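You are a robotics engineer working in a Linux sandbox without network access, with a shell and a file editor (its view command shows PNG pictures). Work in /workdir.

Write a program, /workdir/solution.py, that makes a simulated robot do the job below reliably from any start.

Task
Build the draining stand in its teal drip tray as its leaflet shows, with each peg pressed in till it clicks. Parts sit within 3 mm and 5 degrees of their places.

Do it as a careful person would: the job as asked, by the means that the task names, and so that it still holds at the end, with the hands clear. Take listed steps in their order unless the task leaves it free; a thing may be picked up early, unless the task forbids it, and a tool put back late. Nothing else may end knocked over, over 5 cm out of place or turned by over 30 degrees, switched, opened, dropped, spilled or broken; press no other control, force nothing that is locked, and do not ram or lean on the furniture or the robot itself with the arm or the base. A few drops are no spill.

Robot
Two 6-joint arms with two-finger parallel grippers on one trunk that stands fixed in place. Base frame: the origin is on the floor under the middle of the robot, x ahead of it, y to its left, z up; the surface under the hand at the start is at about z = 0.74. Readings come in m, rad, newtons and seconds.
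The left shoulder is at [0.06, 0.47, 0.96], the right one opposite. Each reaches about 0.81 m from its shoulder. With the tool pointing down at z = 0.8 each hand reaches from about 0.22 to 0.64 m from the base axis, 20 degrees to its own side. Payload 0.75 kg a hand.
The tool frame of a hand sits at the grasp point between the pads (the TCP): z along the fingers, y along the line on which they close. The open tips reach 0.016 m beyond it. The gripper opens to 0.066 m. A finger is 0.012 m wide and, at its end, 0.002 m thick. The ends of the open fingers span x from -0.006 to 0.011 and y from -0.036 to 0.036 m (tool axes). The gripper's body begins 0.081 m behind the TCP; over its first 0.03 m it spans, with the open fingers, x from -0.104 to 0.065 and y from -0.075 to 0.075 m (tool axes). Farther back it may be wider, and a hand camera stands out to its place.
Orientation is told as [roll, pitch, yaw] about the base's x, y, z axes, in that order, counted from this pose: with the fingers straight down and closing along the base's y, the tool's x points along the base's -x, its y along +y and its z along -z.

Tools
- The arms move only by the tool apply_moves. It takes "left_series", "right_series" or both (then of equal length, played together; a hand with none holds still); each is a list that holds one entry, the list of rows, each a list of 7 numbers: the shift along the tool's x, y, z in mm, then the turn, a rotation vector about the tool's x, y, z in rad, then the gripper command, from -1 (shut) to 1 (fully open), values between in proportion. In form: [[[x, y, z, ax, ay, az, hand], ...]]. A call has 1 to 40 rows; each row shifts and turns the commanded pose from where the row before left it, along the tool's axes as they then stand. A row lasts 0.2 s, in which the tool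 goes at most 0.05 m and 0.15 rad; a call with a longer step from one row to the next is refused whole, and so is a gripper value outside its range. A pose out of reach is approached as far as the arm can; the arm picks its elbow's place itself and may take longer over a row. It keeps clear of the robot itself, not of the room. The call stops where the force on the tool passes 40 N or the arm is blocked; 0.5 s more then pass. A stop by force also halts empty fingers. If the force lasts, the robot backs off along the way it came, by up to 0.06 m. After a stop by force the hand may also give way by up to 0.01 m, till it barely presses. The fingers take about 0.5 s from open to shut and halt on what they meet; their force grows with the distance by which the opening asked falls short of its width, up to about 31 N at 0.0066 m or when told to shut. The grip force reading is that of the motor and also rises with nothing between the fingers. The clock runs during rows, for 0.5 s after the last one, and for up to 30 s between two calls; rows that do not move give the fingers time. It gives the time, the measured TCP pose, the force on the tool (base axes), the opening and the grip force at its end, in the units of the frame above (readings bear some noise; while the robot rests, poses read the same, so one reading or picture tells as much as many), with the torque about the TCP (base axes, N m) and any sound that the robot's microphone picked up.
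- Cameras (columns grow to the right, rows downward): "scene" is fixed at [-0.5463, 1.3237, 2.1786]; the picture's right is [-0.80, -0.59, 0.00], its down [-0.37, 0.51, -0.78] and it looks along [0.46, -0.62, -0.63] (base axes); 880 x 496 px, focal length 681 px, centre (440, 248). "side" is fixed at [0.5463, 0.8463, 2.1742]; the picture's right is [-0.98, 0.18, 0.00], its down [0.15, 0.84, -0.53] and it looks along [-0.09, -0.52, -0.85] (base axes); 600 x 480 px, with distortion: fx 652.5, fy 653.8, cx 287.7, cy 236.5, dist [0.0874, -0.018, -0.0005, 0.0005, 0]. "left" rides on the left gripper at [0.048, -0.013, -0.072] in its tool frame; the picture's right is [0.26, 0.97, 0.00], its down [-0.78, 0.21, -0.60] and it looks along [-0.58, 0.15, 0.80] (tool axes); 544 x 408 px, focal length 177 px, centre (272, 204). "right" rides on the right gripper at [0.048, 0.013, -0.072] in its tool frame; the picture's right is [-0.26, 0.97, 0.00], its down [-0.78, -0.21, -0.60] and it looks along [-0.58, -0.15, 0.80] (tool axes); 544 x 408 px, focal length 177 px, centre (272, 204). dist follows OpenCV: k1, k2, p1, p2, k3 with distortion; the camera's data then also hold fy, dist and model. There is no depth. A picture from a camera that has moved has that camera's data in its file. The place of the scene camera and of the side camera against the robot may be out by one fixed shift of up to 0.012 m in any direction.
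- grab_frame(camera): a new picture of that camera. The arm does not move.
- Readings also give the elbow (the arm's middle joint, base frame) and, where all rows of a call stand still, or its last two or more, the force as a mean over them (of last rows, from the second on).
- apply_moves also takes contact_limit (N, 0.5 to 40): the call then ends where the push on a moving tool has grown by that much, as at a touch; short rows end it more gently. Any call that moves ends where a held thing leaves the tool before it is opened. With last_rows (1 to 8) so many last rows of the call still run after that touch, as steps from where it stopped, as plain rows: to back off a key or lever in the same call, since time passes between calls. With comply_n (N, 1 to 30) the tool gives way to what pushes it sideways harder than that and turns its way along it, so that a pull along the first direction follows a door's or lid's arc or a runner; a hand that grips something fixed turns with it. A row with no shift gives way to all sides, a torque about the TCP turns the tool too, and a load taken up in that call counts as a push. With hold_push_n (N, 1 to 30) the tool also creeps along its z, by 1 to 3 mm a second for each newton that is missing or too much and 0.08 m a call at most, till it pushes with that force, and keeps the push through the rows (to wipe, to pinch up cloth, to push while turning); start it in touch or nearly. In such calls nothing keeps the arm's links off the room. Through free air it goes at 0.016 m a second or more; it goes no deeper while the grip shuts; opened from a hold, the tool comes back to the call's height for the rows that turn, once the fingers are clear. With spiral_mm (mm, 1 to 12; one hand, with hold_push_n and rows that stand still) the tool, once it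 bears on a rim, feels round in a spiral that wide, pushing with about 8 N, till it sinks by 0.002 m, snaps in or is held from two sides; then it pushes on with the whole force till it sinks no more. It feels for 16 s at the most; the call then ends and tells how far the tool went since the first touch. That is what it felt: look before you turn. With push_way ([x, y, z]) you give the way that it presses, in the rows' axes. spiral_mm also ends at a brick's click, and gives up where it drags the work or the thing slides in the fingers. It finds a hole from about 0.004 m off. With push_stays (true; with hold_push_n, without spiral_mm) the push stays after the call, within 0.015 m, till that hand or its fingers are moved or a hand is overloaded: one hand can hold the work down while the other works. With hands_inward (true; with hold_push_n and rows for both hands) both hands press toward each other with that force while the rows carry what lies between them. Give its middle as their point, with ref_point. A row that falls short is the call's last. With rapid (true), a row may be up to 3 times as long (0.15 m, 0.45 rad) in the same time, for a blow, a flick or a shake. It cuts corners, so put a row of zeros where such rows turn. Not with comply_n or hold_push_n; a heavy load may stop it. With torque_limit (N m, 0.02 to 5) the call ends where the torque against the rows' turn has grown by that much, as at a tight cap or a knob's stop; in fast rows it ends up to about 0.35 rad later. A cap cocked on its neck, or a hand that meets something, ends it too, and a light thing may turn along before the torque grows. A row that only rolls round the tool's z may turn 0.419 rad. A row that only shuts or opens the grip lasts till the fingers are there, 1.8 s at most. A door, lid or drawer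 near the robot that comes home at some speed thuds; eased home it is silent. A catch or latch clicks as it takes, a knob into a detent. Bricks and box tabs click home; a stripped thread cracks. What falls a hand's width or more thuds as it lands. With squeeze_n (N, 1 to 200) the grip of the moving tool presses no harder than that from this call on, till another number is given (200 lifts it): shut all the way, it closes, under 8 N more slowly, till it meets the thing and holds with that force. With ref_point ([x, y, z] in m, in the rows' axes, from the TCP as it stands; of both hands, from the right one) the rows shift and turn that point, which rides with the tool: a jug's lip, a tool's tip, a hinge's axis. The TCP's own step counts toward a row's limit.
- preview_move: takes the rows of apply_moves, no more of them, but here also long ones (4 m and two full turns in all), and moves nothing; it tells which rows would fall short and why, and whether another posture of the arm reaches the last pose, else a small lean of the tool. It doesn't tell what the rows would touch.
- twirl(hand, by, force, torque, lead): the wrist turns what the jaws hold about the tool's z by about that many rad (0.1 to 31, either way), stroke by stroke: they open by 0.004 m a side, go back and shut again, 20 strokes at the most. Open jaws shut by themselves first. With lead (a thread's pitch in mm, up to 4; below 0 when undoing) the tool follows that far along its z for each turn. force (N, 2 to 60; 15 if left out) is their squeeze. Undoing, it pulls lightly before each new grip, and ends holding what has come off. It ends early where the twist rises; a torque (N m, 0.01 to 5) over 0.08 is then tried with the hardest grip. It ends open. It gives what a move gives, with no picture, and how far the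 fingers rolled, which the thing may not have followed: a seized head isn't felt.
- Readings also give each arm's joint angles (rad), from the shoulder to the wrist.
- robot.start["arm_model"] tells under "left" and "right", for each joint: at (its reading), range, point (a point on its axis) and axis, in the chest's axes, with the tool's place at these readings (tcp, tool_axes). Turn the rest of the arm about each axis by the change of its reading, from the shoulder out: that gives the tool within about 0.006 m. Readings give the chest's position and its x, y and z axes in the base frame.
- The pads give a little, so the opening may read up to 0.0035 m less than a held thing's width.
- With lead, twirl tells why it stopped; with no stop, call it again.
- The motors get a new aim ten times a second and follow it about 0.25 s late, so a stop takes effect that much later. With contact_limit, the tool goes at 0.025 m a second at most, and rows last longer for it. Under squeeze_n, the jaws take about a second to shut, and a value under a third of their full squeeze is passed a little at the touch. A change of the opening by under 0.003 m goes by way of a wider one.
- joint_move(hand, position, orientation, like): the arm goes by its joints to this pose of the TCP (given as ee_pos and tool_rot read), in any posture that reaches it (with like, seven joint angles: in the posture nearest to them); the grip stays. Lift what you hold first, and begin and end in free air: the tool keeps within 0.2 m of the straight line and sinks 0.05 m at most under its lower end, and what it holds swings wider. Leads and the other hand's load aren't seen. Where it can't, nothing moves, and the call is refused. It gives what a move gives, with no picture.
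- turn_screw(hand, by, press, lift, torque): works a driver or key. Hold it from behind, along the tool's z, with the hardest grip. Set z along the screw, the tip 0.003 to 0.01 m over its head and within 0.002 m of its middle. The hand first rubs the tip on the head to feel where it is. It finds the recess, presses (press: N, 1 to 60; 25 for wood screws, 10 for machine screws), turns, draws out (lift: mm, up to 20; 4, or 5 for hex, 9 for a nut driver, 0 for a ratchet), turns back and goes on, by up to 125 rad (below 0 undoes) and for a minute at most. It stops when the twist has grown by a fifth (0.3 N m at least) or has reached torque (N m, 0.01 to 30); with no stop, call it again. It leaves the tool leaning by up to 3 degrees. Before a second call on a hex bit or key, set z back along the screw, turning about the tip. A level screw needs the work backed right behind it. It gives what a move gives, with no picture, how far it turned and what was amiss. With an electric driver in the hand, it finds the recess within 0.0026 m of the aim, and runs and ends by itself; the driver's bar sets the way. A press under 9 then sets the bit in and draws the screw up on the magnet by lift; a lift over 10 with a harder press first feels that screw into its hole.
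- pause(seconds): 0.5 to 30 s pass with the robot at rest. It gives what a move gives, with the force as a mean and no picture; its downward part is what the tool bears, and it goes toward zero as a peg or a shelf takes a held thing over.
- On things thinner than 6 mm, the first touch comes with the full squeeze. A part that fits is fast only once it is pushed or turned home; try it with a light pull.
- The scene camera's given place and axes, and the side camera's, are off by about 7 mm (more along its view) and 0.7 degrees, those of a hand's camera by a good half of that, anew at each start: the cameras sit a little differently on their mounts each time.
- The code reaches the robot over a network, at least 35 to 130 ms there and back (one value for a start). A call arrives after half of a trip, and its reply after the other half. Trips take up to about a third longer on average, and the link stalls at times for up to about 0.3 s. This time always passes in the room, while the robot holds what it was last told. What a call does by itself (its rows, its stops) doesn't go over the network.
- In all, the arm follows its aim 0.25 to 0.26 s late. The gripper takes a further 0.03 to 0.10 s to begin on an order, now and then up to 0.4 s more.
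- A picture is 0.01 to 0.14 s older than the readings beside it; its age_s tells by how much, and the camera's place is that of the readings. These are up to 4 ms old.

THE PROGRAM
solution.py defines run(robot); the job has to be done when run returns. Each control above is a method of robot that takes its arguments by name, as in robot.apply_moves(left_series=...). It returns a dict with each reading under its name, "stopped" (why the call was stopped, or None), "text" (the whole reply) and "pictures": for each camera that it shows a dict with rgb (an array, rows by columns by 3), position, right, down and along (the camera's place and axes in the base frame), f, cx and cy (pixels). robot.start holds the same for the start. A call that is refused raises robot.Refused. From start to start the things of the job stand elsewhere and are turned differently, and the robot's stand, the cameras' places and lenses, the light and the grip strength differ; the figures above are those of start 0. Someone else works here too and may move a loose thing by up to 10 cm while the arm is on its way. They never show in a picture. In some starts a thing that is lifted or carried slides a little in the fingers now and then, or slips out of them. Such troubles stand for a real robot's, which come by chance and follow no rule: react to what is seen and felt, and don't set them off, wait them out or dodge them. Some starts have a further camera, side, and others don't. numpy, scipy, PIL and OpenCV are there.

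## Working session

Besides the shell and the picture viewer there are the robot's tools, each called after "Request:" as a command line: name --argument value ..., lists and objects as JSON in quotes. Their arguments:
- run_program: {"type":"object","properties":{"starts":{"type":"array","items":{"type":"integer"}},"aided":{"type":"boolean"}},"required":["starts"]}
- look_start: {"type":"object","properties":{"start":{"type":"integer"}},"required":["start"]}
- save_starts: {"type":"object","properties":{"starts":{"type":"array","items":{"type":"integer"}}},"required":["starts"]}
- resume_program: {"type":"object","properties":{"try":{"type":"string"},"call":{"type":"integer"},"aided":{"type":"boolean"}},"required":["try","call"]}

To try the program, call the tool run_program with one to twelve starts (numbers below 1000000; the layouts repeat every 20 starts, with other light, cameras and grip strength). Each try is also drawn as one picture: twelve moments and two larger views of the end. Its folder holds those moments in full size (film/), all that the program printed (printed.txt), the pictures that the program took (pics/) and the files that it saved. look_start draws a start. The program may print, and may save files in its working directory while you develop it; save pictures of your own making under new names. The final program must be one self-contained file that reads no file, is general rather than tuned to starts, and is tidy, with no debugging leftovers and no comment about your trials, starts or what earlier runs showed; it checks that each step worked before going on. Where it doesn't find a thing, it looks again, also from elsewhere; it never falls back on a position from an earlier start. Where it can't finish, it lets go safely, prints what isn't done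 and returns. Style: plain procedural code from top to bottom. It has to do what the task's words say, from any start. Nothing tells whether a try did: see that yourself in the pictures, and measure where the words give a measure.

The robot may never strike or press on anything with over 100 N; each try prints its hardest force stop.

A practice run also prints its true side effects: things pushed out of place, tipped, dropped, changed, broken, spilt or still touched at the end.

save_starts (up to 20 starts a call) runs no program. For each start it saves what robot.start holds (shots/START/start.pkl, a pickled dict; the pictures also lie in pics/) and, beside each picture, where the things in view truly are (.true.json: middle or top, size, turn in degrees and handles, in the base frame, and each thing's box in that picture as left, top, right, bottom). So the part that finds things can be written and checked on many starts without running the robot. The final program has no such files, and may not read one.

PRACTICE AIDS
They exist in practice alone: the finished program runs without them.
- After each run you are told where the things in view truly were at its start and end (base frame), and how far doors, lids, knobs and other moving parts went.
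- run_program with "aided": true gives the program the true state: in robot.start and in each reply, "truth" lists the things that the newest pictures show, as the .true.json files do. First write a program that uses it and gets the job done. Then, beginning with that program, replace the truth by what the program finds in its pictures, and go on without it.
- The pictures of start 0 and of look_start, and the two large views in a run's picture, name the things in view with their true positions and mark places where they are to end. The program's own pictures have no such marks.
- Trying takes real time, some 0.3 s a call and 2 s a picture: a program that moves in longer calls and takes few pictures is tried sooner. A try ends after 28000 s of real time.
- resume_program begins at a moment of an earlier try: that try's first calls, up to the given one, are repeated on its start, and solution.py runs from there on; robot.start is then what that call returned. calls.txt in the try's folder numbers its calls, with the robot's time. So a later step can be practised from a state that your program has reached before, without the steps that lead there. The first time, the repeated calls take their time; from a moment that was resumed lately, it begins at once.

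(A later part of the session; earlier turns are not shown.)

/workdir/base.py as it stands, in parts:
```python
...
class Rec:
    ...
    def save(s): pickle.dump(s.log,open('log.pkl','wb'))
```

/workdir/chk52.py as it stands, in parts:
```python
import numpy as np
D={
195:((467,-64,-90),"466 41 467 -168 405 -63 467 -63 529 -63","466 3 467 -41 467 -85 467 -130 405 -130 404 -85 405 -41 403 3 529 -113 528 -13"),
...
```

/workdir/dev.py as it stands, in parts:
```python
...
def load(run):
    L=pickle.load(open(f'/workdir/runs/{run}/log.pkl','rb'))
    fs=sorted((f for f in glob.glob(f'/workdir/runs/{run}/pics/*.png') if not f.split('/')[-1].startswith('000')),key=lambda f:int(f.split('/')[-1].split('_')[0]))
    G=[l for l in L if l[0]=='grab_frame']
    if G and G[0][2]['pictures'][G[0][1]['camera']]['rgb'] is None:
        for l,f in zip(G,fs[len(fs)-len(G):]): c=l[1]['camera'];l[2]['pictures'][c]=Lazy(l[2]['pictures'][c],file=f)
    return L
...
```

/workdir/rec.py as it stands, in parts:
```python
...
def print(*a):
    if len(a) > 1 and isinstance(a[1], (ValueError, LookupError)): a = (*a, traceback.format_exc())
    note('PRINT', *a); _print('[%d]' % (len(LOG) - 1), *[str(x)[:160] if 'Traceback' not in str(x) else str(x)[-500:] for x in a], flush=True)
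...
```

View /workdir/runs/052_start195/film.png

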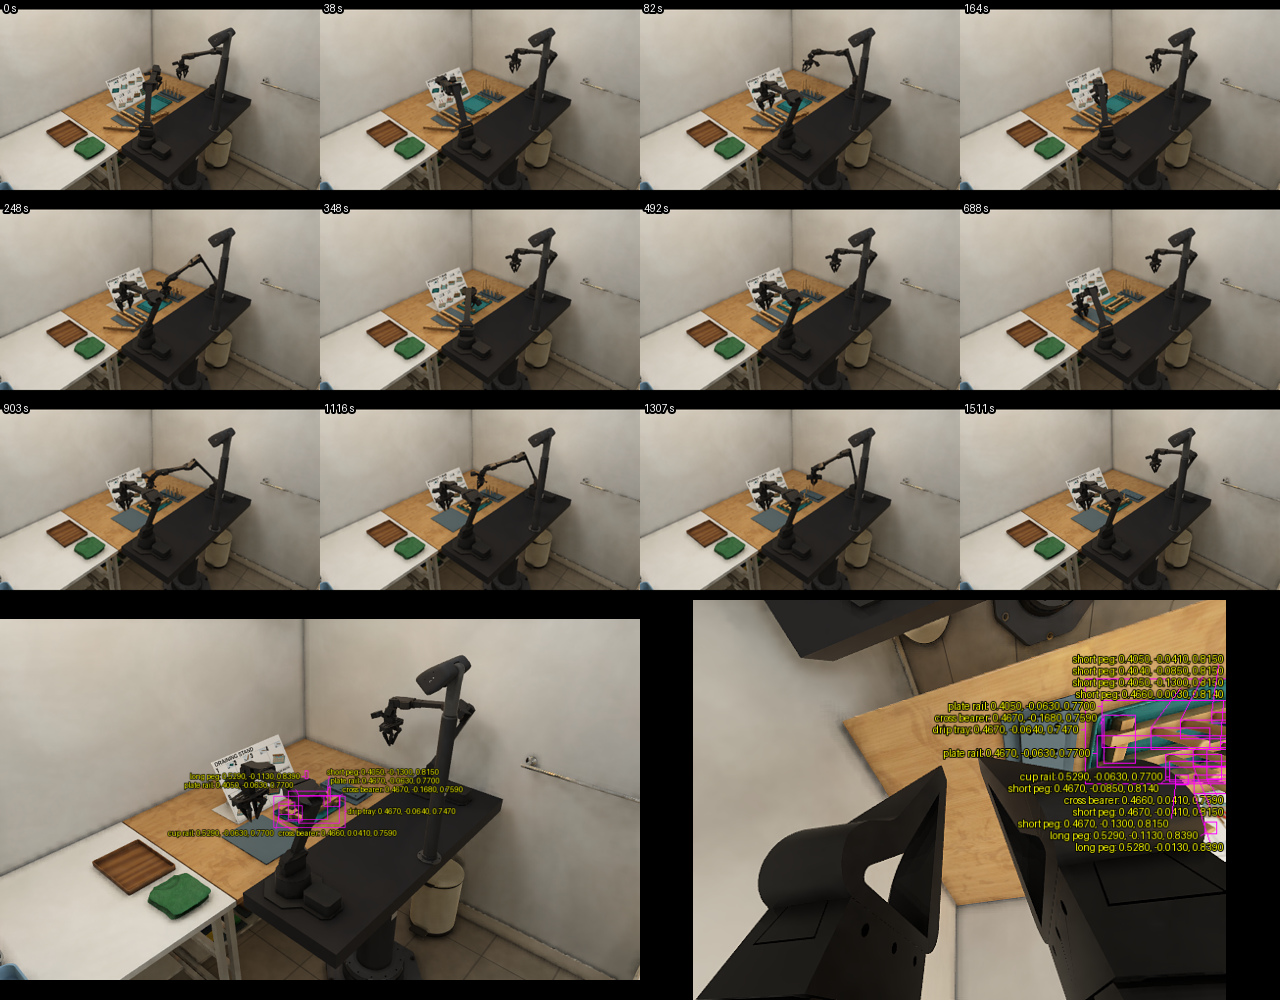

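```bash
cd /workdir; sed -n '400,403p' runs/052_start195/calls.txt | cut -c1-200; echo "aided run with logged replies:"; grep -c -i snap runs/051_start180/calls.txt; python3 - <<'E'
import pickle,glob,os
from PIL import Image, ImageDraw
L=pickle.load(open('runs/051_start180/log.pkl','rb'));print('snaps in replies',sum(l[2].get('heard')=='snap' for l in L))
M=Image.new('RGB',(4*408,3*306))
for i,d in enumerate(sorted(glob.glob('runs/052_*'))):
    P=sorted([p for p in glob.glob(d+'/pics/*') if p.endswith(('.png','.jpg'))],key=lambda p:int(os.path.basename(p).split('_')[0]))
    print(d,len(P),P[-1] if P else None)
    if P:
        im=Image.open(P[-1]).convert('RGB').resize((408,306));ImageDraw.Draw(im).text((4,4),d[-3:],fill='red');M.paste(im,(i%4*408,i//4*306))
M.save('v/ends52.png')
E
```

```text
400 892.6 s grab_frame
401 896.2 s apply_moves
402 899.6 s apply_moves
403 899.6 s grab_frame
aided run with logged replies:
0
snaps in replies 10
runs/052_start195 217 runs/052_start195/pics/757_right.png
runs/052_start196 194 runs/052_start196/pics/696_right.png
runs/052_start197 211 runs/052_start197/pics/766_right.png
runs/052_start198 220 runs/052_start198/pics/773_right.png
runs/052_start199 212 runs/052_start199/pics/759_right.png
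runs/052_start200 202 runs/052_start200/pics/729_right.png
runs/052_start201 192 runs/052_start201/pics/678_right.png
runs/052_start202 198 runs/052_start202/pics/723_right.png
runs/052_start203 206 runs/052_start203/pics/755_right.png
runs/052_start204 204 runs/052_start204/pics/733_right.png
runs/052_start205 207 runs/052_start205/pics/745_right.png
runs/052_start206 194 runs/052_start206/pics/708_right.png
```

View /workdir/v/ends52.png

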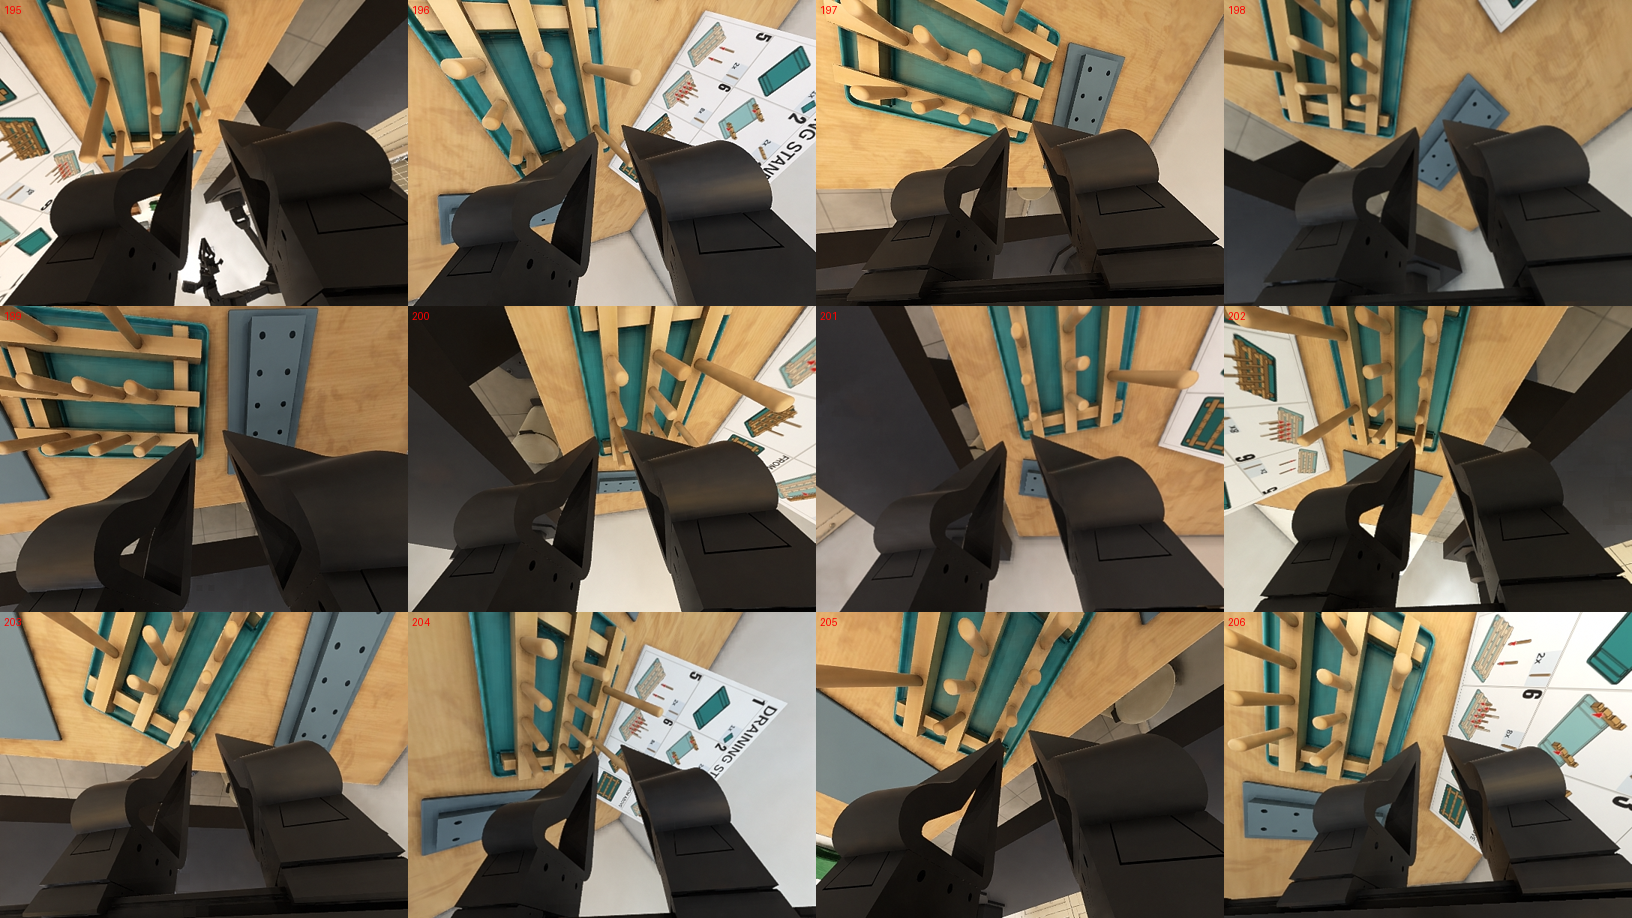

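Request:
run_program --starts '[207,208,209,210,211,212,213,214,215,216,217,218]'

```text
start 207: the program ran to its end; ended at 1596 s after 728 calls; force stops 0; side effects: none; picture: runs/053_start207/film.png
truly, at the start (base frame, m): drip tray middle [0.46, -0.077, 0.747], turned 75.0 degrees; cross bearer middle [0.443, 0.211, 0.762], turned -6.0 degrees; cross bearer middle [0.392, 0.159, 0.762], turned 7.0 degrees; plate rail middle [0.409, 0.462, 0.753], turned 8.0 degrees; plate rail middle [0.449, 0.26, 0.761], turned -6.0 degrees; cup rail middle [0.454, 0.31, 0.761], turned -6.0 degrees; short peg middle [0.363, -0.319, 0.793], turned -96.0 degrees; short peg middle [0.358, -0.365, 0.793], turned -96.0 degrees; short peg middle [0.411, -0.324, 0.793], turned -96.0 degrees; short peg middle [0.406, -0.37, 0.793], turned -96.0 degrees; short peg middle [0.459, -0.329, 0.793], turned -96.0 degrees; short peg middle [0.454, -0.375, 0.793], turned -96.0 degrees; short peg middle [0.506, -0.334, 0.793], turned -96.0 degrees; short peg middle [0.501, -0.38, 0.793], turned -96.0 degrees; long peg middle [0.554, -0.339, 0.818], turned -96.0 degrees; long peg middle [0.549, -0.385, 0.818], turned -96.0 degrees
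truly, at the end (base frame, m): drip tray middle [0.462, -0.075, 0.747], turned 75.0 degrees; cross bearer middle [0.435, -0.176, 0.759], turned 165.0 degrees; cross bearer middle [0.489, 0.027, 0.759], turned -15.0 degrees; plate rail middle [0.402, -0.059, 0.77], turned 75.0 degrees; plate rail middle [0.462, -0.075, 0.77], turned -105.0 degrees; cup rail middle [0.522, -0.09, 0.77], turned 75.0 degrees; short peg middle [0.479, -0.011, 0.815], turned 19.0 degrees; short peg middle [0.468, -0.054, 0.815], turned 0.0 degrees; short peg middle [0.456, -0.096, 0.814], turned -5.0 degrees; short peg middle [0.445, -0.139, 0.814], turned -5.0 degrees; short peg middle [0.385, -0.123, 0.815], turned -50.0 degrees; short peg middle [0.396, -0.08, 0.814], turned -66.0 degrees; short peg middle [0.407, -0.038, 0.815], turned -124.0 degrees; short peg middle [0.418, 0.004, 0.815], turned -110.0 degrees; long peg middle [0.51, -0.139, 0.839], turned -40.0 degrees; long peg middle [0.535, -0.042, 0.84], turned -118.0 degrees
The stand is built, and every peg has clicked.

start 208: the program ran to its end; ended at 1721 s after 751 calls; force stops 0; side effects: none; picture: runs/053_start208/film.png
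truly, at the start (base frame, m): drip tray middle [0.438, -0.063, 0.747], turned -174.0 degrees; cross bearer middle [0.533, 0.196, 0.762], turned -175.0 degrees; cross bearer middle [0.481, 0.126, 0.762], turned -1.0 degrees; plate rail middle [0.486, 0.326, 0.761], turned -1.0 degrees; plate rail middle [0.471, 0.469, 0.753], turned -151.0 degrees; cup rail middle [0.493, 0.266, 0.761], turned -176.0 degrees; short peg middle [0.358, -0.353, 0.793], turned -83.0 degrees; short peg middle [0.364, -0.399, 0.793], turned -83.0 degrees; short peg middle [0.406, -0.347, 0.793], turned -83.0 degrees; short peg middle [0.412, -0.393, 0.793], turned -83.0 degrees; short peg middle [0.454, -0.341, 0.793], turned -83.0 degrees; short peg middle [0.459, -0.387, 0.793], turned -83.0 degrees; short peg middle [0.501, -0.335, 0.793], turned -83.0 degrees; short peg middle [0.507, -0.381, 0.793], turned -83.0 degrees; long peg middle [0.549, -0.329, 0.818], turned -83.0 degrees; long peg middle [0.555, -0.375, 0.818], turned -83.0 degrees
truly, at the end (base frame, m): drip tray middle [0.439, -0.064, 0.747], turned -174.0 degrees; cross bearer middle [0.543, -0.053, 0.759], turned 96.0 degrees; cross bearer middle [0.334, -0.075, 0.759], turned -84.0 degrees; plate rail middle [0.438, -0.064, 0.77], turned -174.0 degrees; plate rail middle [0.445, -0.125, 0.77], turned -174.0 degrees; cup rail middle [0.432, -0.002, 0.77], turned -174.0 degrees; short peg middle [0.504, -0.057, 0.815], turned 55.0 degrees; short peg middle [0.46, -0.062, 0.815], turned 44.0 degrees; short peg middle [0.416, -0.067, 0.815], turned 31.0 degrees; short peg middle [0.373, -0.072, 0.815], turned 46.0 degrees; short peg middle [0.511, -0.119, 0.815], turned 30.0 degrees; short peg middle [0.467, -0.123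, 0.814], turned 31.0 degrees; short peg middle [0.423, -0.128, 0.815], turned 31.0 degrees; short peg middle [0.379, -0.132, 0.814], turned 162.0 degrees; long peg middle [0.481, 0.003, 0.839], turned 10.0 degrees; long peg middle [0.382, -0.008, 0.839], turned 25.0 degrees
Setback: the plate rail is not where it was
The stand is built, and every peg has clicked.

start 209: the program ran to its end; ended at 1738 s after 769 calls; force stops 0; side effects: none; picture: runs/053_start209/film.png
truly, at the start (base frame, m): drip tray middle [0.464, -0.05, 0.747], turned 171.0 degrees; cross bearer middle [0.49, 0.186, 0.762], turned 167.0 degrees; cross bearer middle [0.441, 0.108, 0.75], turned 4.0 degrees; plate rail middle [0.542, 0.436, 0.753], turned 160.0 degrees; plate rail middle [0.534, 0.256, 0.761], turned -6.0 degrees; cup rail middle [0.46, 0.305, 0.761], turned 0.0 degrees; short peg middle [0.362, -0.356, 0.793], turned -86.0 degrees; short peg middle [0.365, -0.401, 0.793], turned -86.0 degrees; short peg middle [0.41, -0.352, 0.793], turned -86.0 degrees; short peg middle [0.413, -0.398, 0.793], turned -86.0 degrees; short peg middle [0.458, -0.349, 0.793], turned -86.0 degrees; short peg middle [0.461, -0.395, 0.793], turned -86.0 degrees; short peg middle [0.506, -0.346, 0.793], turned -86.0 degrees; short peg middle [0.509, -0.392, 0.793], turned -86.0 degrees; long peg middle [0.554, -0.343, 0.818], turned -86.0 degrees; long peg middle [0.557, -0.389, 0.818], turned -86.0 degrees
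truly, at the end (base frame, m): drip tray middle [0.466, -0.048, 0.747], turned 171.0 degrees; cross bearer middle [0.363, -0.032, 0.759], turned 81.0 degrees; cross bearer middle [0.571, -0.064, 0.759], turned -99.0 degrees; plate rail middle [0.458, -0.109, 0.77], turned -9.0 degrees; plate rail middle [0.467, -0.048, 0.77], turned 171.0 degrees; cup rail middle [0.477, 0.014, 0.77], turned 171.0 degrees; short peg middle [0.532, -0.058, 0.815], turned 41.0 degrees; short peg middle [0.489, -0.052, 0.814], turned 40.0 degrees; short peg middle [0.445, -0.045, 0.814], turned 16.0 degrees; short peg middle [0.402, -0.038, 0.814], turned 40.0 degrees; short peg middle [0.392, -0.099, 0.815], turned 45.0 degrees; short peg middle [0.436, -0.105, 0.815], turned 71.0 degrees; short peg middle [0.479, -0.112, 0.815], turned 67.0 degrees; short peg middle [0.522, -0.117, 0.815], turned 63.0 degrees; long peg middle [0.526, 0.006, 0.839], turned 16.0 degrees; long peg middle [0.427, 0.021, 0.84], turned -95.0 degrees
Setback: the bearer is not where it was
The stand is built, and every peg has clicked.

start 210: the program ran to its end; ended at 1482 s after 692 calls; force stops 0; side effects: none; picture: runs/053_start210/film.png
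truly, at the start (base frame, m): drip tray middle [0.465, -0.086, 0.747], turned -87.0 degrees; cross bearer middle [0.483, 0.186, 0.762], turned 7.0 degrees; cross bearer middle [0.449, 0.102, 0.75], turned 175.0 degrees; plate rail middle [0.522, 0.451, 0.753], turned 176.0 degrees; plate rail middle [0.452, 0.241, 0.761], turned -2.0 degrees; cup rail middle [0.453, 0.291, 0.761], turned -2.0 degrees; short peg middle [0.356, -0.34, 0.793], turned -85.0 degrees; short peg middle [0.36, -0.386, 0.793], turned -85.0 degrees; short peg middle [0.404, -0.335, 0.793], turned -85.0 degrees; short peg middle [0.408, -0.381, 0.793], turned -85.0 degrees; short peg middle [0.452, -0.331, 0.793], turned -85.0 degrees; short peg middle [0.456, -0.377, 0.793], turned -85.0 degrees; short peg middle [0.499, -0.326, 0.793], turned -85.0 degrees; short peg middle [0.504, -0.372, 0.793], turned -85.0 degrees; long peg middle [0.547, -0.322, 0.818], turned -85.0 degrees; long peg middle [0.552, -0.367, 0.818], turned -85.0 degrees
truly, at the end (base frame, m): drip tray middle [0.464, -0.084, 0.747], turned -87.0 degrees; cross bearer middle [0.458, 0.022, 0.759], turned 3.0 degrees; cross bearer middle [0.469, -0.188, 0.759], turned 3.0 degrees; plate rail middle [0.464, -0.083, 0.77], turned -87.0 degrees; plate rail middle [0.402, -0.086, 0.77], turned 93.0 degrees; cup rail middle [0.525, -0.08, 0.77], turned 93.0 degrees; short peg middle [0.46, -0.017, 0.815], turned 6.0 degrees; short peg middle [0.463, -0.061, 0.814], turned 37.0 degrees; short peg middle [0.465, -0.105, 0.815], turned 12.0 degrees; short peg middle [0.467, -0.149, 0.815], turned 10.0 degrees; short peg middle [0.405, -0.152, 0.814], turned -34.0 degrees; short peg middle [0.402, -0.108, 0.815], turned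 -65.0 degrees; short peg middle [0.401, -0.064, 0.814], turned -50.0 degrees; short peg middle [0.397, -0.02, 0.815], turned 175.0 degrees; long peg middle [0.528, -0.13, 0.839], turned -38.0 degrees; long peg middle [0.523, -0.03, 0.839], turned -99.0 degrees
The stand is built, and every peg has clicked.

start 211: the program ran to its end; ended at 1730 s after 760 calls; force stops 0; side effects: none; picture: runs/053_start211/film.png
truly, at the start (base frame, m): drip tray middle [0.334, 0.005, 0.747], turned -91.0 degrees; cross bearer middle [0.404, 0.257, 0.762], turned 0.0 degrees; cross bearer middle [0.404, 0.207, 0.762], turned 0.0 degrees; plate rail middle [0.451, 0.385, 0.761], turned -5.0 degrees; plate rail middle [0.565, 0.492, 0.753], turned 3.0 degrees; cup rail middle [0.567, 0.052, 0.753], turned 91.0 degrees; short peg middle [0.306, -0.295, 0.793], turned -70.0 degrees; short peg middle [0.322, -0.339, 0.793], turned -70.0 degrees; short peg middle [0.351, -0.279, 0.793], turned -70.0 degrees; short peg middle [0.367, -0.322, 0.793], turned -70.0 degrees; short peg middle [0.397, -0.262, 0.793], turned -70.0 degrees; short peg middle [0.412, -0.306, 0.793], turned -70.0 degrees; short peg middle [0.442, -0.246, 0.793], turned -70.0 degrees; short peg middle [0.457, -0.289, 0.793], turned -70.0 degrees; long peg middle [0.487, -0.23, 0.818], turned -70.0 degrees; long peg middle [0.503, -0.273, 0.818], turned -70.0 degrees
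truly, at the end (base frame, m): drip tray middle [0.335, 0.004, 0.747], turned -90.0 degrees; cross bearer middle [0.334, -0.101, 0.759], turned 0.0 degrees; cross bearer middle [0.335, 0.109, 0.759], turned 0.0 degrees; plate rail middle [0.272, 0.004, 0.77], turned -90.0 degrees; plate rail middle [0.334, 0.004, 0.77], turned -90.0 degrees; cup rail middle [0.397, 0.004, 0.77], turned 90.0 degrees; short peg middle [0.334, 0.07, 0.815], turned 33.0 degrees; short peg middle [0.334, 0.026, 0.814], turned 34.0 degrees; short peg middle [0.334, -0.018, 0.814], turned 15.0 degrees; short peg middle [0.334, -0.062, 0.814], turned 13.0 degrees; short peg middle [0.273, 0.07, 0.814], turned 8.0 degrees; short peg middle [0.273, 0.026, 0.815], turned 12.0 degrees; short peg middle [0.272, -0.018, 0.815], turned 14.0 degrees; short peg middle [0.272, -0.062, 0.814], turned 34.0 degrees; long peg middle [0.396, -0.046, 0.839], turned -21.0 degrees; long peg middle [0.397, 0.054, 0.839], turned 9.0 degrees
Setback: the cup rail is not where it was
The stand is built, and every peg has clicked.

start 212: the program ran to its end; ended at 1583 s after 701 calls; force stops 0; side effects: none; picture: runs/053_start212/film.png
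truly, at the start (base frame, m): drip tray middle [0.535, -0.038, 0.747], turned -74.0 degrees; cross bearer middle [0.347, 0.156, 0.754], turned -83.0 degrees; cross bearer middle [0.537, 0.176, 0.762], turned 0.0 degrees; plate rail middle [0.536, 0.376, 0.761], turned 0.0 degrees; plate rail middle [0.537, 0.276, 0.761], turned 0.0 degrees; cup rail middle [0.525, 0.337, 0.761], turned 0.0 degrees; short peg middle [0.401, -0.288, 0.793], turned -85.0 degrees; short peg middle [0.405, -0.334, 0.793], turned -85.0 degrees; short peg middle [0.449, -0.284, 0.793], turned -85.0 degrees; short peg middle [0.453, -0.33, 0.793], turned -85.0 degrees; short peg middle [0.497, -0.28, 0.793], turned -85.0 degrees; short peg middle [0.5, -0.326, 0.793], turned -85.0 degrees; short peg middle [0.544, -0.276, 0.793], turned -85.0 degrees; short peg middle [0.548, -0.322, 0.793], turned -85.0 degrees; long peg middle [0.592, -0.272, 0.818], turned -85.0 degrees; long peg middle [0.596, -0.318, 0.818], turned -85.0 degrees
truly, at the end (base frame, m): drip tray middle [0.538, -0.04, 0.747], turned -74.0 degrees; cross bearer middle [0.566, -0.141, 0.759], turned 16.0 degrees; cross bearer middle [0.51, 0.061, 0.759], turned 16.0 degrees; plate rail middle [0.538, -0.04, 0.77], turned -74.0 degrees; plate rail middle [0.478, -0.057, 0.77], turned -74.0 degrees; cup rail middle [0.598, -0.024, 0.77], turned 106.0 degrees; short peg middle [0.52, 0.024, 0.815], turned 15.0 degrees; short peg middle [0.532, -0.019, 0.814], turned 14.0 degrees; short peg middle [0.544, -0.061, 0.814], turned 8.0 degrees; short peg middle [0.556, -0.104, 0.814], turned 17.0 degrees; short peg middle [0.461, 0.006, 0.814], turned 9.0 degrees; short peg middle [0.472, -0.036, 0.814], turned 23.0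 degrees; short peg middle [0.484, -0.078, 0.814], turned 5.0 degrees; short peg middle [0.496, -0.121, 0.814], turned -12.0 degrees; long peg middle [0.612, -0.072, 0.84], turned -39.0 degrees; long peg middle [0.584, 0.025, 0.84], turned -8.0 degrees
The stand is built, and every peg has clicked.

start 213: the program ran to its end; ended at 1568 s after 686 calls; force stops 0; side effects: none; picture: runs/053_start213/film.png
truly, at the start (base frame, m): drip tray middle [0.459, -0.043, 0.747], turned -101.0 degrees; cross bearer middle [0.519, 0.248, 0.762], turned 15.0 degrees; cross bearer middle [0.531, 0.199, 0.762], turned 15.0 degrees; plate rail middle [0.459, 0.421, 0.759], turned 4.0 degrees; plate rail middle [0.506, 0.296, 0.761], turned 15.0 degrees; cup rail middle [0.493, 0.345, 0.761], turned 15.0 degrees; short peg middle [0.404, -0.299, 0.793], turned -84.0 degrees; short peg middle [0.409, -0.345, 0.793], turned -84.0 degrees; short peg middle [0.452, -0.294, 0.793], turned -84.0 degrees; short peg middle [0.457, -0.339, 0.793], turned -84.0 degrees; short peg middle [0.5, -0.288, 0.793], turned -84.0 degrees; short peg middle [0.505, -0.334, 0.793], turned -84.0 degrees; short peg middle [0.548, -0.283, 0.793], turned -84.0 degrees; short peg middle [0.553, -0.329, 0.793], turned -84.0 degrees; long peg middle [0.595, -0.278, 0.818], turned -84.0 degrees; long peg middle [0.6, -0.324, 0.818], turned -84.0 degrees
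truly, at the end (base frame, m): drip tray middle [0.459, -0.043, 0.747], turned -101.0 degrees; cross bearer middle [0.479, 0.06, 0.759], turned -11.0 degrees; cross bearer middle [0.44, -0.147, 0.759], turned 169.0 degrees; plate rail middle [0.399, -0.032, 0.77], turned 79.0 degrees; plate rail middle [0.46, -0.043, 0.77], turned -101.0 degrees; cup rail middle [0.52, -0.055, 0.77], turned -101.0 degrees; short peg middle [0.472, 0.022, 0.814], turned 9.0 degrees; short peg middle [0.464, -0.022, 0.815], turned 10.0 degrees; short peg middle [0.456, -0.065, 0.814], turned -2.0 degrees; short peg middle [0.448, -0.108, 0.814], turned -2.0 degrees; short peg middle [0.387, -0.097, 0.814], turned -33.0 degrees; short peg middle [0.395, -0.054, 0.814], turned -5.0 degrees; short peg middle [0.403, -0.011, 0.814], turned -6.0 degrees; short peg middle [0.41, 0.032, 0.815], turned -60.0 degrees; long peg middle [0.529, -0.006, 0.84], turned -44.0 degrees; long peg middle [0.511, -0.104, 0.84], turned -108.0 degrees
The stand is built, and every peg has clicked.

start 214: the program ran to its end; ended at 5950 s after 2643 calls; force stops 0; side effects: none; picture: runs/053_start214/film.png
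truly, at the start (base frame, m): drip tray middle [0.445, -0.094, 0.747], turned 6.0 degrees; cross bearer middle [0.462, 0.199, 0.762], turned 4.0 degrees; cross bearer middle [0.383, 0.1, 0.759], turned 21.0 degrees; plate rail middle [0.461, 0.426, 0.758], turned -40.0 degrees; plate rail middle [0.458, 0.249, 0.761], turned 4.0 degrees; cup rail middle [0.455, 0.299, 0.761], turned 4.0 degrees; short peg middle [0.358, -0.315, 0.793], turned -91.0 degrees; short peg middle [0.358, -0.361, 0.793], turned -91.0 degrees; short peg middle [0.406, -0.316, 0.793], turned -91.0 degrees; short peg middle [0.406, -0.362, 0.793], turned -91.0 degrees; short peg middle [0.454, -0.317, 0.793], turned -91.0 degrees; short peg middle [0.454, -0.363, 0.793], turned -91.0 degrees; short peg middle [0.502, -0.317, 0.793], turned -91.0 degrees; short peg middle [0.502, -0.363, 0.793], turned -91.0 degrees; long peg middle [0.55, -0.318, 0.818], turned -91.0 degrees; long peg middle [0.55, -0.364, 0.818], turned -91.0 degrees
truly, at the end (base frame, m): drip tray middle [0.446, -0.092, 0.747], turned 6.0 degrees; cross bearer middle [0.55, -0.081, 0.759], turned -84.0 degrees; cross bearer middle [0.341, -0.103, 0.759], turned -85.0 degrees; plate rail middle [0.328, -0.393, 0.758], turned -30.0 degrees; plate rail middle [0.445, -0.093, 0.77], turned -174.0 degrees; cup rail middle [0.44, -0.03, 0.77], turned -174.0 degrees; short peg middle [0.511, -0.086, 0.815], turned 32.0 degrees; short peg middle [0.467, -0.09, 0.814], turned 53.0 degrees; short peg middle [0.424, -0.095, 0.815], turned 13.0 degrees; short peg middle [0.38, -0.099, 0.814], turned 14.0 degrees; short peg middle [0.248, -0.398, 0.757], turned -32.0 degrees; short peg middle [0.286, -0.42, 0.758], turned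 -172.0 degrees; short peg middle [0.324, -0.443, 0.758], turned -31.0 degrees; short peg middle [0.519, -0.15, 0.788], turned -58.0 degrees; long peg middle [0.489, -0.025, 0.839], turned 9.0 degrees; long peg middle [0.39, -0.036, 0.839], turned -37.0 degrees
Setback: the tray is not where it was
Setback: the tray is not where it was
Setback: the short peg is not found
Setback: the short peg is not where it was
Setback: the short peg is not found
Setback: the short peg is not found
Not done: short peg

start 215: the program ran to its end; ended at 1520 s after 706 calls; force stops 0; side effects: none; picture: runs/053_start215/film.png
truly, at the start (base frame, m): drip tray middle [0.467, -0.064, 0.747], turned -90.0 degrees; cross bearer middle [0.386, 0.187, 0.762], turned -3.0 degrees; cross bearer middle [0.296, 0.057, 0.758], turned -102.0 degrees; plate rail middle [0.427, 0.412, 0.758], turned 32.0 degrees; plate rail middle [0.457, 0.242, 0.761], turned -1.0 degrees; cup rail middle [0.457, 0.292, 0.761], turned -1.0 degrees; short peg middle [0.359, -0.283, 0.793], turned -90.0 degrees; short peg middle [0.359, -0.329, 0.793], turned -90.0 degrees; short peg middle [0.407, -0.283, 0.793], turned -90.0 degrees; short peg middle [0.407, -0.329, 0.793], turned -90.0 degrees; short peg middle [0.455, -0.283, 0.793], turned -90.0 degrees; short peg middle [0.455, -0.329, 0.793], turned -90.0 degrees; short peg middle [0.503, -0.283, 0.793], turned -90.0 degrees; short peg middle [0.503, -0.329, 0.793], turned -90.0 degrees; long peg middle [0.551, -0.283, 0.818], turned -90.0 degrees; long peg middle [0.551, -0.329, 0.818], turned -90.0 degrees
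truly, at the end (base frame, m): drip tray middle [0.469, -0.064, 0.747], turned -89.0 degrees; cross bearer middle [0.468, 0.041, 0.759], turned -179.0 degrees; cross bearer middle [0.47, -0.169, 0.759], turned -179.0 degrees; plate rail middle [0.406, -0.065, 0.77], turned 91.0 degrees; plate rail middle [0.469, -0.064, 0.77], turned -90.0 degrees; cup rail middle [0.531, -0.063, 0.77], turned 91.0 degrees; short peg middle [0.468, 0.002, 0.814], turned 14.0 degrees; short peg middle [0.469, -0.042, 0.814], turned -2.0 degrees; short peg middle [0.469, -0.086, 0.815], turned 3.0 degrees; short peg middle [0.469, -0.13, 0.814], turned 2.0 degrees; short peg middle [0.407, -0.13, 0.816], turned -29.0 degrees; short peg middle [0.406, -0.087, 0.814], turned -59.0 degrees; short peg middle [0.406, -0.043, 0.815], turned -58.0 degrees; short peg middle [0.405, 0.001, 0.815], turned -107.0 degrees; long peg middle [0.531, -0.113, 0.839], turned -27.0 degrees; long peg middle [0.53, -0.013, 0.84], turned -149.0 degrees
The stand is built, and every peg has clicked.

start 216: the program ran to its end; ended at 1568 s after 691 calls; force stops 0; side effects: none; picture: runs/053_start216/film.png
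truly, at the start (base frame, m): drip tray middle [0.447, -0.051, 0.747], turned 123.0 degrees; cross bearer middle [0.427, 0.263, 0.762], turned -5.0 degrees; cross bearer middle [0.422, 0.213, 0.762], turned -5.0 degrees; plate rail middle [0.409, 0.477, 0.758], turned 24.0 degrees; plate rail middle [0.431, 0.313, 0.761], turned -5.0 degrees; cup rail middle [0.436, 0.363, 0.761], turned -5.0 degrees; short peg middle [0.358, -0.313, 0.793], turned -88.0 degrees; short peg middle [0.36, -0.359, 0.793], turned -88.0 degrees; short peg middle [0.406, -0.311, 0.793], turned -88.0 degrees; short peg middle [0.408, -0.357, 0.793], turned -88.0 degrees; short peg middle [0.454, -0.31, 0.793], turned -88.0 degrees; short peg middle [0.456, -0.356, 0.793], turned -88.0 degrees; short peg middle [0.502, -0.308, 0.793], turned -88.0 degrees; short peg middle [0.504, -0.354, 0.793], turned -88.0 degrees; long peg middle [0.55, -0.307, 0.818], turned -88.0 degrees; long peg middle [0.552, -0.353, 0.818], turned -88.0 degrees
truly, at the end (base frame, m): drip tray middle [0.448, -0.051, 0.747], turned 123.0 degrees; cross bearer middle [0.505, -0.14, 0.759], turned -147.0 degrees; cross bearer middle [0.39, 0.036, 0.759], turned 33.0 degrees; plate rail middle [0.447, -0.052, 0.77], turned 123.0 degrees; plate rail middle [0.395, -0.086, 0.77], turned 123.0 degrees; cup rail middle [0.499, -0.018, 0.77], turned 123.0 degrees; short peg middle [0.483, -0.107, 0.815], turned -3.0 degrees; short peg middle [0.459, -0.07, 0.815], turned -9.0 degrees; short peg middle [0.435, -0.033, 0.815], turned -15.0 degrees; short peg middle [0.411, 0.004, 0.815], turned -13.0 degrees; short peg middle [0.432, -0.142, 0.815], turned -20.0 degrees; short peg middle [0.407, -0.105, 0.816],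 turned -31.0 degrees; short peg middle [0.383, -0.068, 0.815], turned -35.0 degrees; short peg middle [0.36, -0.031, 0.815], turned -19.0 degrees; long peg middle [0.526, -0.06, 0.839], turned -23.0 degrees; long peg middle [0.471, 0.024, 0.84], turned -7.0 degrees
Setback: the tray is not where it was
Setback: the tray is not where it was
The stand is built, and every peg has clicked.

start 217: the program ran to its end; ended at 1529 s after 689 calls; force stops 0; side effects: none; picture: runs/053_start217/film.png
truly, at the start (base frame, m): drip tray middle [0.498, -0.108, 0.747], turned -97.0 degrees; cross bearer middle [0.313, 0.025, 0.754], turned 99.0 degrees; cross bearer middle [0.51, 0.144, 0.762], turned -168.0 degrees; plate rail middle [0.509, 0.38, 0.761], turned 23.0 degrees; plate rail middle [0.468, 0.257, 0.761], turned 13.0 degrees; cup rail middle [0.456, 0.305, 0.761], turned 13.0 degrees; short peg middle [0.355, -0.351, 0.793], turned -86.0 degrees; short peg middle [0.359, -0.397, 0.793], turned -86.0 degrees; short peg middle [0.403, -0.348, 0.793], turned -86.0 degrees; short peg middle [0.407, -0.394, 0.793], turned -86.0 degrees; short peg middle [0.451, -0.344, 0.793], turned -86.0 degrees; short peg middle [0.455, -0.39, 0.793], turned -86.0 degrees; short peg middle [0.499, -0.34, 0.793], turned -86.0 degrees; short peg middle [0.503, -0.386, 0.793], turned -86.0 degrees; long peg middle [0.547, -0.337, 0.818], turned -86.0 degrees; long peg middle [0.55, -0.382, 0.818], turned -86.0 degrees
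truly, at the end (base frame, m): drip tray middle [0.499, -0.108, 0.747], turned -97.0 degrees; cross bearer middle [0.486, -0.213, 0.759], turned -7.0 degrees; cross bearer middle [0.512, -0.004, 0.759], turned 173.0 degrees; plate rail middle [0.499, -0.109, 0.77], turned -97.0 degrees; plate rail middle [0.438, -0.101, 0.77], turned -97.0 degrees; cup rail middle [0.561, -0.116, 0.77], turned -97.0 degrees; short peg middle [0.507, -0.043, 0.815], turned 27.0 degrees; short peg middle [0.502, -0.087, 0.814], turned 12.0 degrees; short peg middle [0.496, -0.131, 0.814], turned 1.0 degrees; short peg middle [0.491, -0.174, 0.814], turned 26.0 degrees; short peg middle [0.446, -0.036, 0.814], turned 2.0 degrees; short peg middle [0.44, -0.079, 0.815], turned 2.0 degrees; short peg middle [0.435, -0.123, 0.814], turned 1.0 degrees; short peg middle [0.43, -0.167, 0.814], turned 9.0 degrees; long peg middle [0.567, -0.066, 0.839], turned 1.0 degrees; long peg middle [0.555, -0.165, 0.839], turned -33.0 degrees
The stand is built, and every peg has clicked.

start 218: the program ran to its end; ended at 1599 s after 693 calls; force stops 0; side effects: none; picture: runs/053_start218/film.png
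truly, at the start (base frame, m): drip tray middle [0.458, -0.026, 0.747], turned 29.0 degrees; cross bearer middle [0.455, 0.238, 0.762], turned -2.0 degrees; cross bearer middle [0.453, 0.188, 0.762], turned -2.0 degrees; plate rail middle [0.461, 0.388, 0.761], turned -2.0 degrees; plate rail middle [0.457, 0.288, 0.761], turned -2.0 degrees; cup rail middle [0.509, 0.488, 0.753], turned -12.0 degrees; short peg middle [0.36, -0.288, 0.793], turned -85.0 degrees; short peg middle [0.364, -0.333, 0.793], turned -85.0 degrees; short peg middle [0.407, -0.283, 0.793], turned -85.0 degrees; short peg middle [0.412, -0.329, 0.793], turned -85.0 degrees; short peg middle [0.455, -0.279, 0.793], turned -85.0 degrees; short peg middle [0.459, -0.325, 0.793], turned -85.0 degrees; short peg middle [0.503, -0.274, 0.793], turned -85.0 degrees; short peg middle [0.507, -0.32, 0.793], turned -85.0 degrees; long peg middle [0.551, -0.27, 0.818], turned -85.0 degrees; long peg middle [0.555, -0.316, 0.818], turned -85.0 degrees
truly, at the end (base frame, m): drip tray middle [0.459, -0.026, 0.747], turned 28.0 degrees; cross bearer middle [0.552, 0.024, 0.759], turned 118.0 degrees; cross bearer middle [0.367, -0.076, 0.759], turned -62.0 degrees; plate rail middle [0.459, -0.026, 0.77], turned 28.0 degrees; plate rail middle [0.488, -0.08, 0.77], turned 28.0 degrees; cup rail middle [0.43, 0.029, 0.77], turned -152.0 degrees; short peg middle [0.401, -0.057, 0.815], turned 73.0 degrees; short peg middle [0.439, -0.036, 0.814], turned 93.0 degrees; short peg middle [0.478, -0.015, 0.815], turned 40.0 degrees; short peg middle [0.517, 0.005, 0.814], turned 61.0 degrees; short peg middle [0.43, -0.111, 0.815], turned 66.0 degrees; short peg middle [0.469, -0.091, 0.815], turned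 -22.0 degrees; short peg middle [0.508, -0.07, 0.815], turned -21.0 degrees; short peg middle [0.547, -0.05, 0.815], turned -21.0 degrees; long peg middle [0.474, 0.053, 0.84], turned 19.0 degrees; long peg middle [0.386, 0.005, 0.84], turned 31.0 degrees
The stand is built, and every peg has clicked.
```

```bash
cd /workdir; python3 - <<'E'
s=open('chk52.py').read()
D='''D={
207:((462,-75,75),"435 -176 489 27 402 -59 462 -75 522 -90","479 -11 468 -54 456 -96 445 -139 385 -123 396 -80 407 -38 418 4 510 -139 535 -42"),
208:((439,-64,-174),"543 -53 334 -75 438 -64 445 -125 432 -2","504 -57 460 -62 416 -67 373 -72 511 -119 467 -123 423 -128 379 -132 481 3 382 -8"),
209:((466,-48,171),"363 -32 571 -64 458 -109 467 -48 477 14","532 -58 489 -52 445 -45 402 -38 392 -99 436 -105 479 -112 522 -117 526 6 427 21"),
210:((464,-84,-87),"458 22 469 -188 464 -83 402 -86 525 -80","460 -17 463 -61 465 -105 467 -149 405 -152 402 -108 401 -64 397 -20 528 -130 523 -30"),
211:((335,4,-90),"334 -101 335 109 272 4 334 4 397 4","334 70 334 26 334 -18 334 -62 273 70 273 26 272 -18 272 -62 396 -46 397 54"),
212:((538,-40,-74),"566 -141 510 61 538 -40 478 -57 598 -24","520 24 532 -19 544 -61 556 -104 461 6 472 -36 484 -78 496 -121 612 -72 584 25"),
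213:((459,-43,-101),"479 60 440 -147 399 -32 460 -43 520 -55","472 22 464 -22 456 -65 448 -108 387 -97 395 -54 403 -11 410 32 529 -6 511 -104"),
215:((469,-64,-89),"468 41 470 -169 406 -65 469 -64 531 -63","468 2 469 -42 469 -86 469 -130 407 -130 406 -87 406 -43 405 1 531 -113 530 -13"),
216:((448,-51,123),"505 -140 390 36 447 -52 395 -86 499 -18","483 -107 459 -70 435 -33 411 4 432 -142 407 -105 383 -68 360 -31 526 -60 471 24"),
217:((499,-108,-97),"486 -213 512 -4 499 -109 438 -101 561 -116","507 -43 502 -87 496 -131 491 -174 446 -36 440 -79 435 -123 430 -167 567 -66 555 -165"),
218:((459,-26,28),"552 24 367 -76 459 -26 488 -80 430 29","401 -57 439 -36 478 -15 517 5 430 -111 469 -91 508 -70 547 -50 474 53 386 5"),
}
'''
exec('import numpy as np\n'+D+s[s.index('SB='):])
E
ls runs/053_start214/pics/*.png | wc -l; ls runs/053_start214/pics | head -6; wc -l runs/053_start214/calls.txt; cat runs/053_start214/printed.txt
```

```text
207 all places filled True worst bar 1.1 mm, worst peg 1.4 mm
208 all places filled True worst bar 1.0 mm, worst peg 1.3 mm
209 all places filled True worst bar 1.7 mm, worst peg 2.6 mm
210 all places filled True worst bar 1.3 mm, worst peg 2.1 mm
211 all places filled True worst bar 1.0 mm, worst peg 1.0 mm
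212 all places filled True worst bar 1.2 mm, worst peg 1.2 mm
213 all places filled True worst bar 1.4 mm, worst peg 1.8 mm
215 all places filled True worst bar 1.0 mm, worst peg 1.6 mm
216 all places filled True worst bar 1.6 mm, worst peg 2.0 mm
217 all places filled True worst bar 1.0 mm, worst peg 1.2 mm
218 all places filled True worst bar 1.0 mm, worst peg 0.8 mm
821
000_left.json
000_left.png
000_right.json
000_right.png
000_scene.json
000_scene.png
2643 runs/053_start214/calls.txt
Setback: the tray is not where it was
Setback: the tray is not where it was
Setback: the short peg is not found
Setback: the short peg is not where it was
Setback: the short peg is not found
Setback: the short peg is not found
Not done: short peg
```

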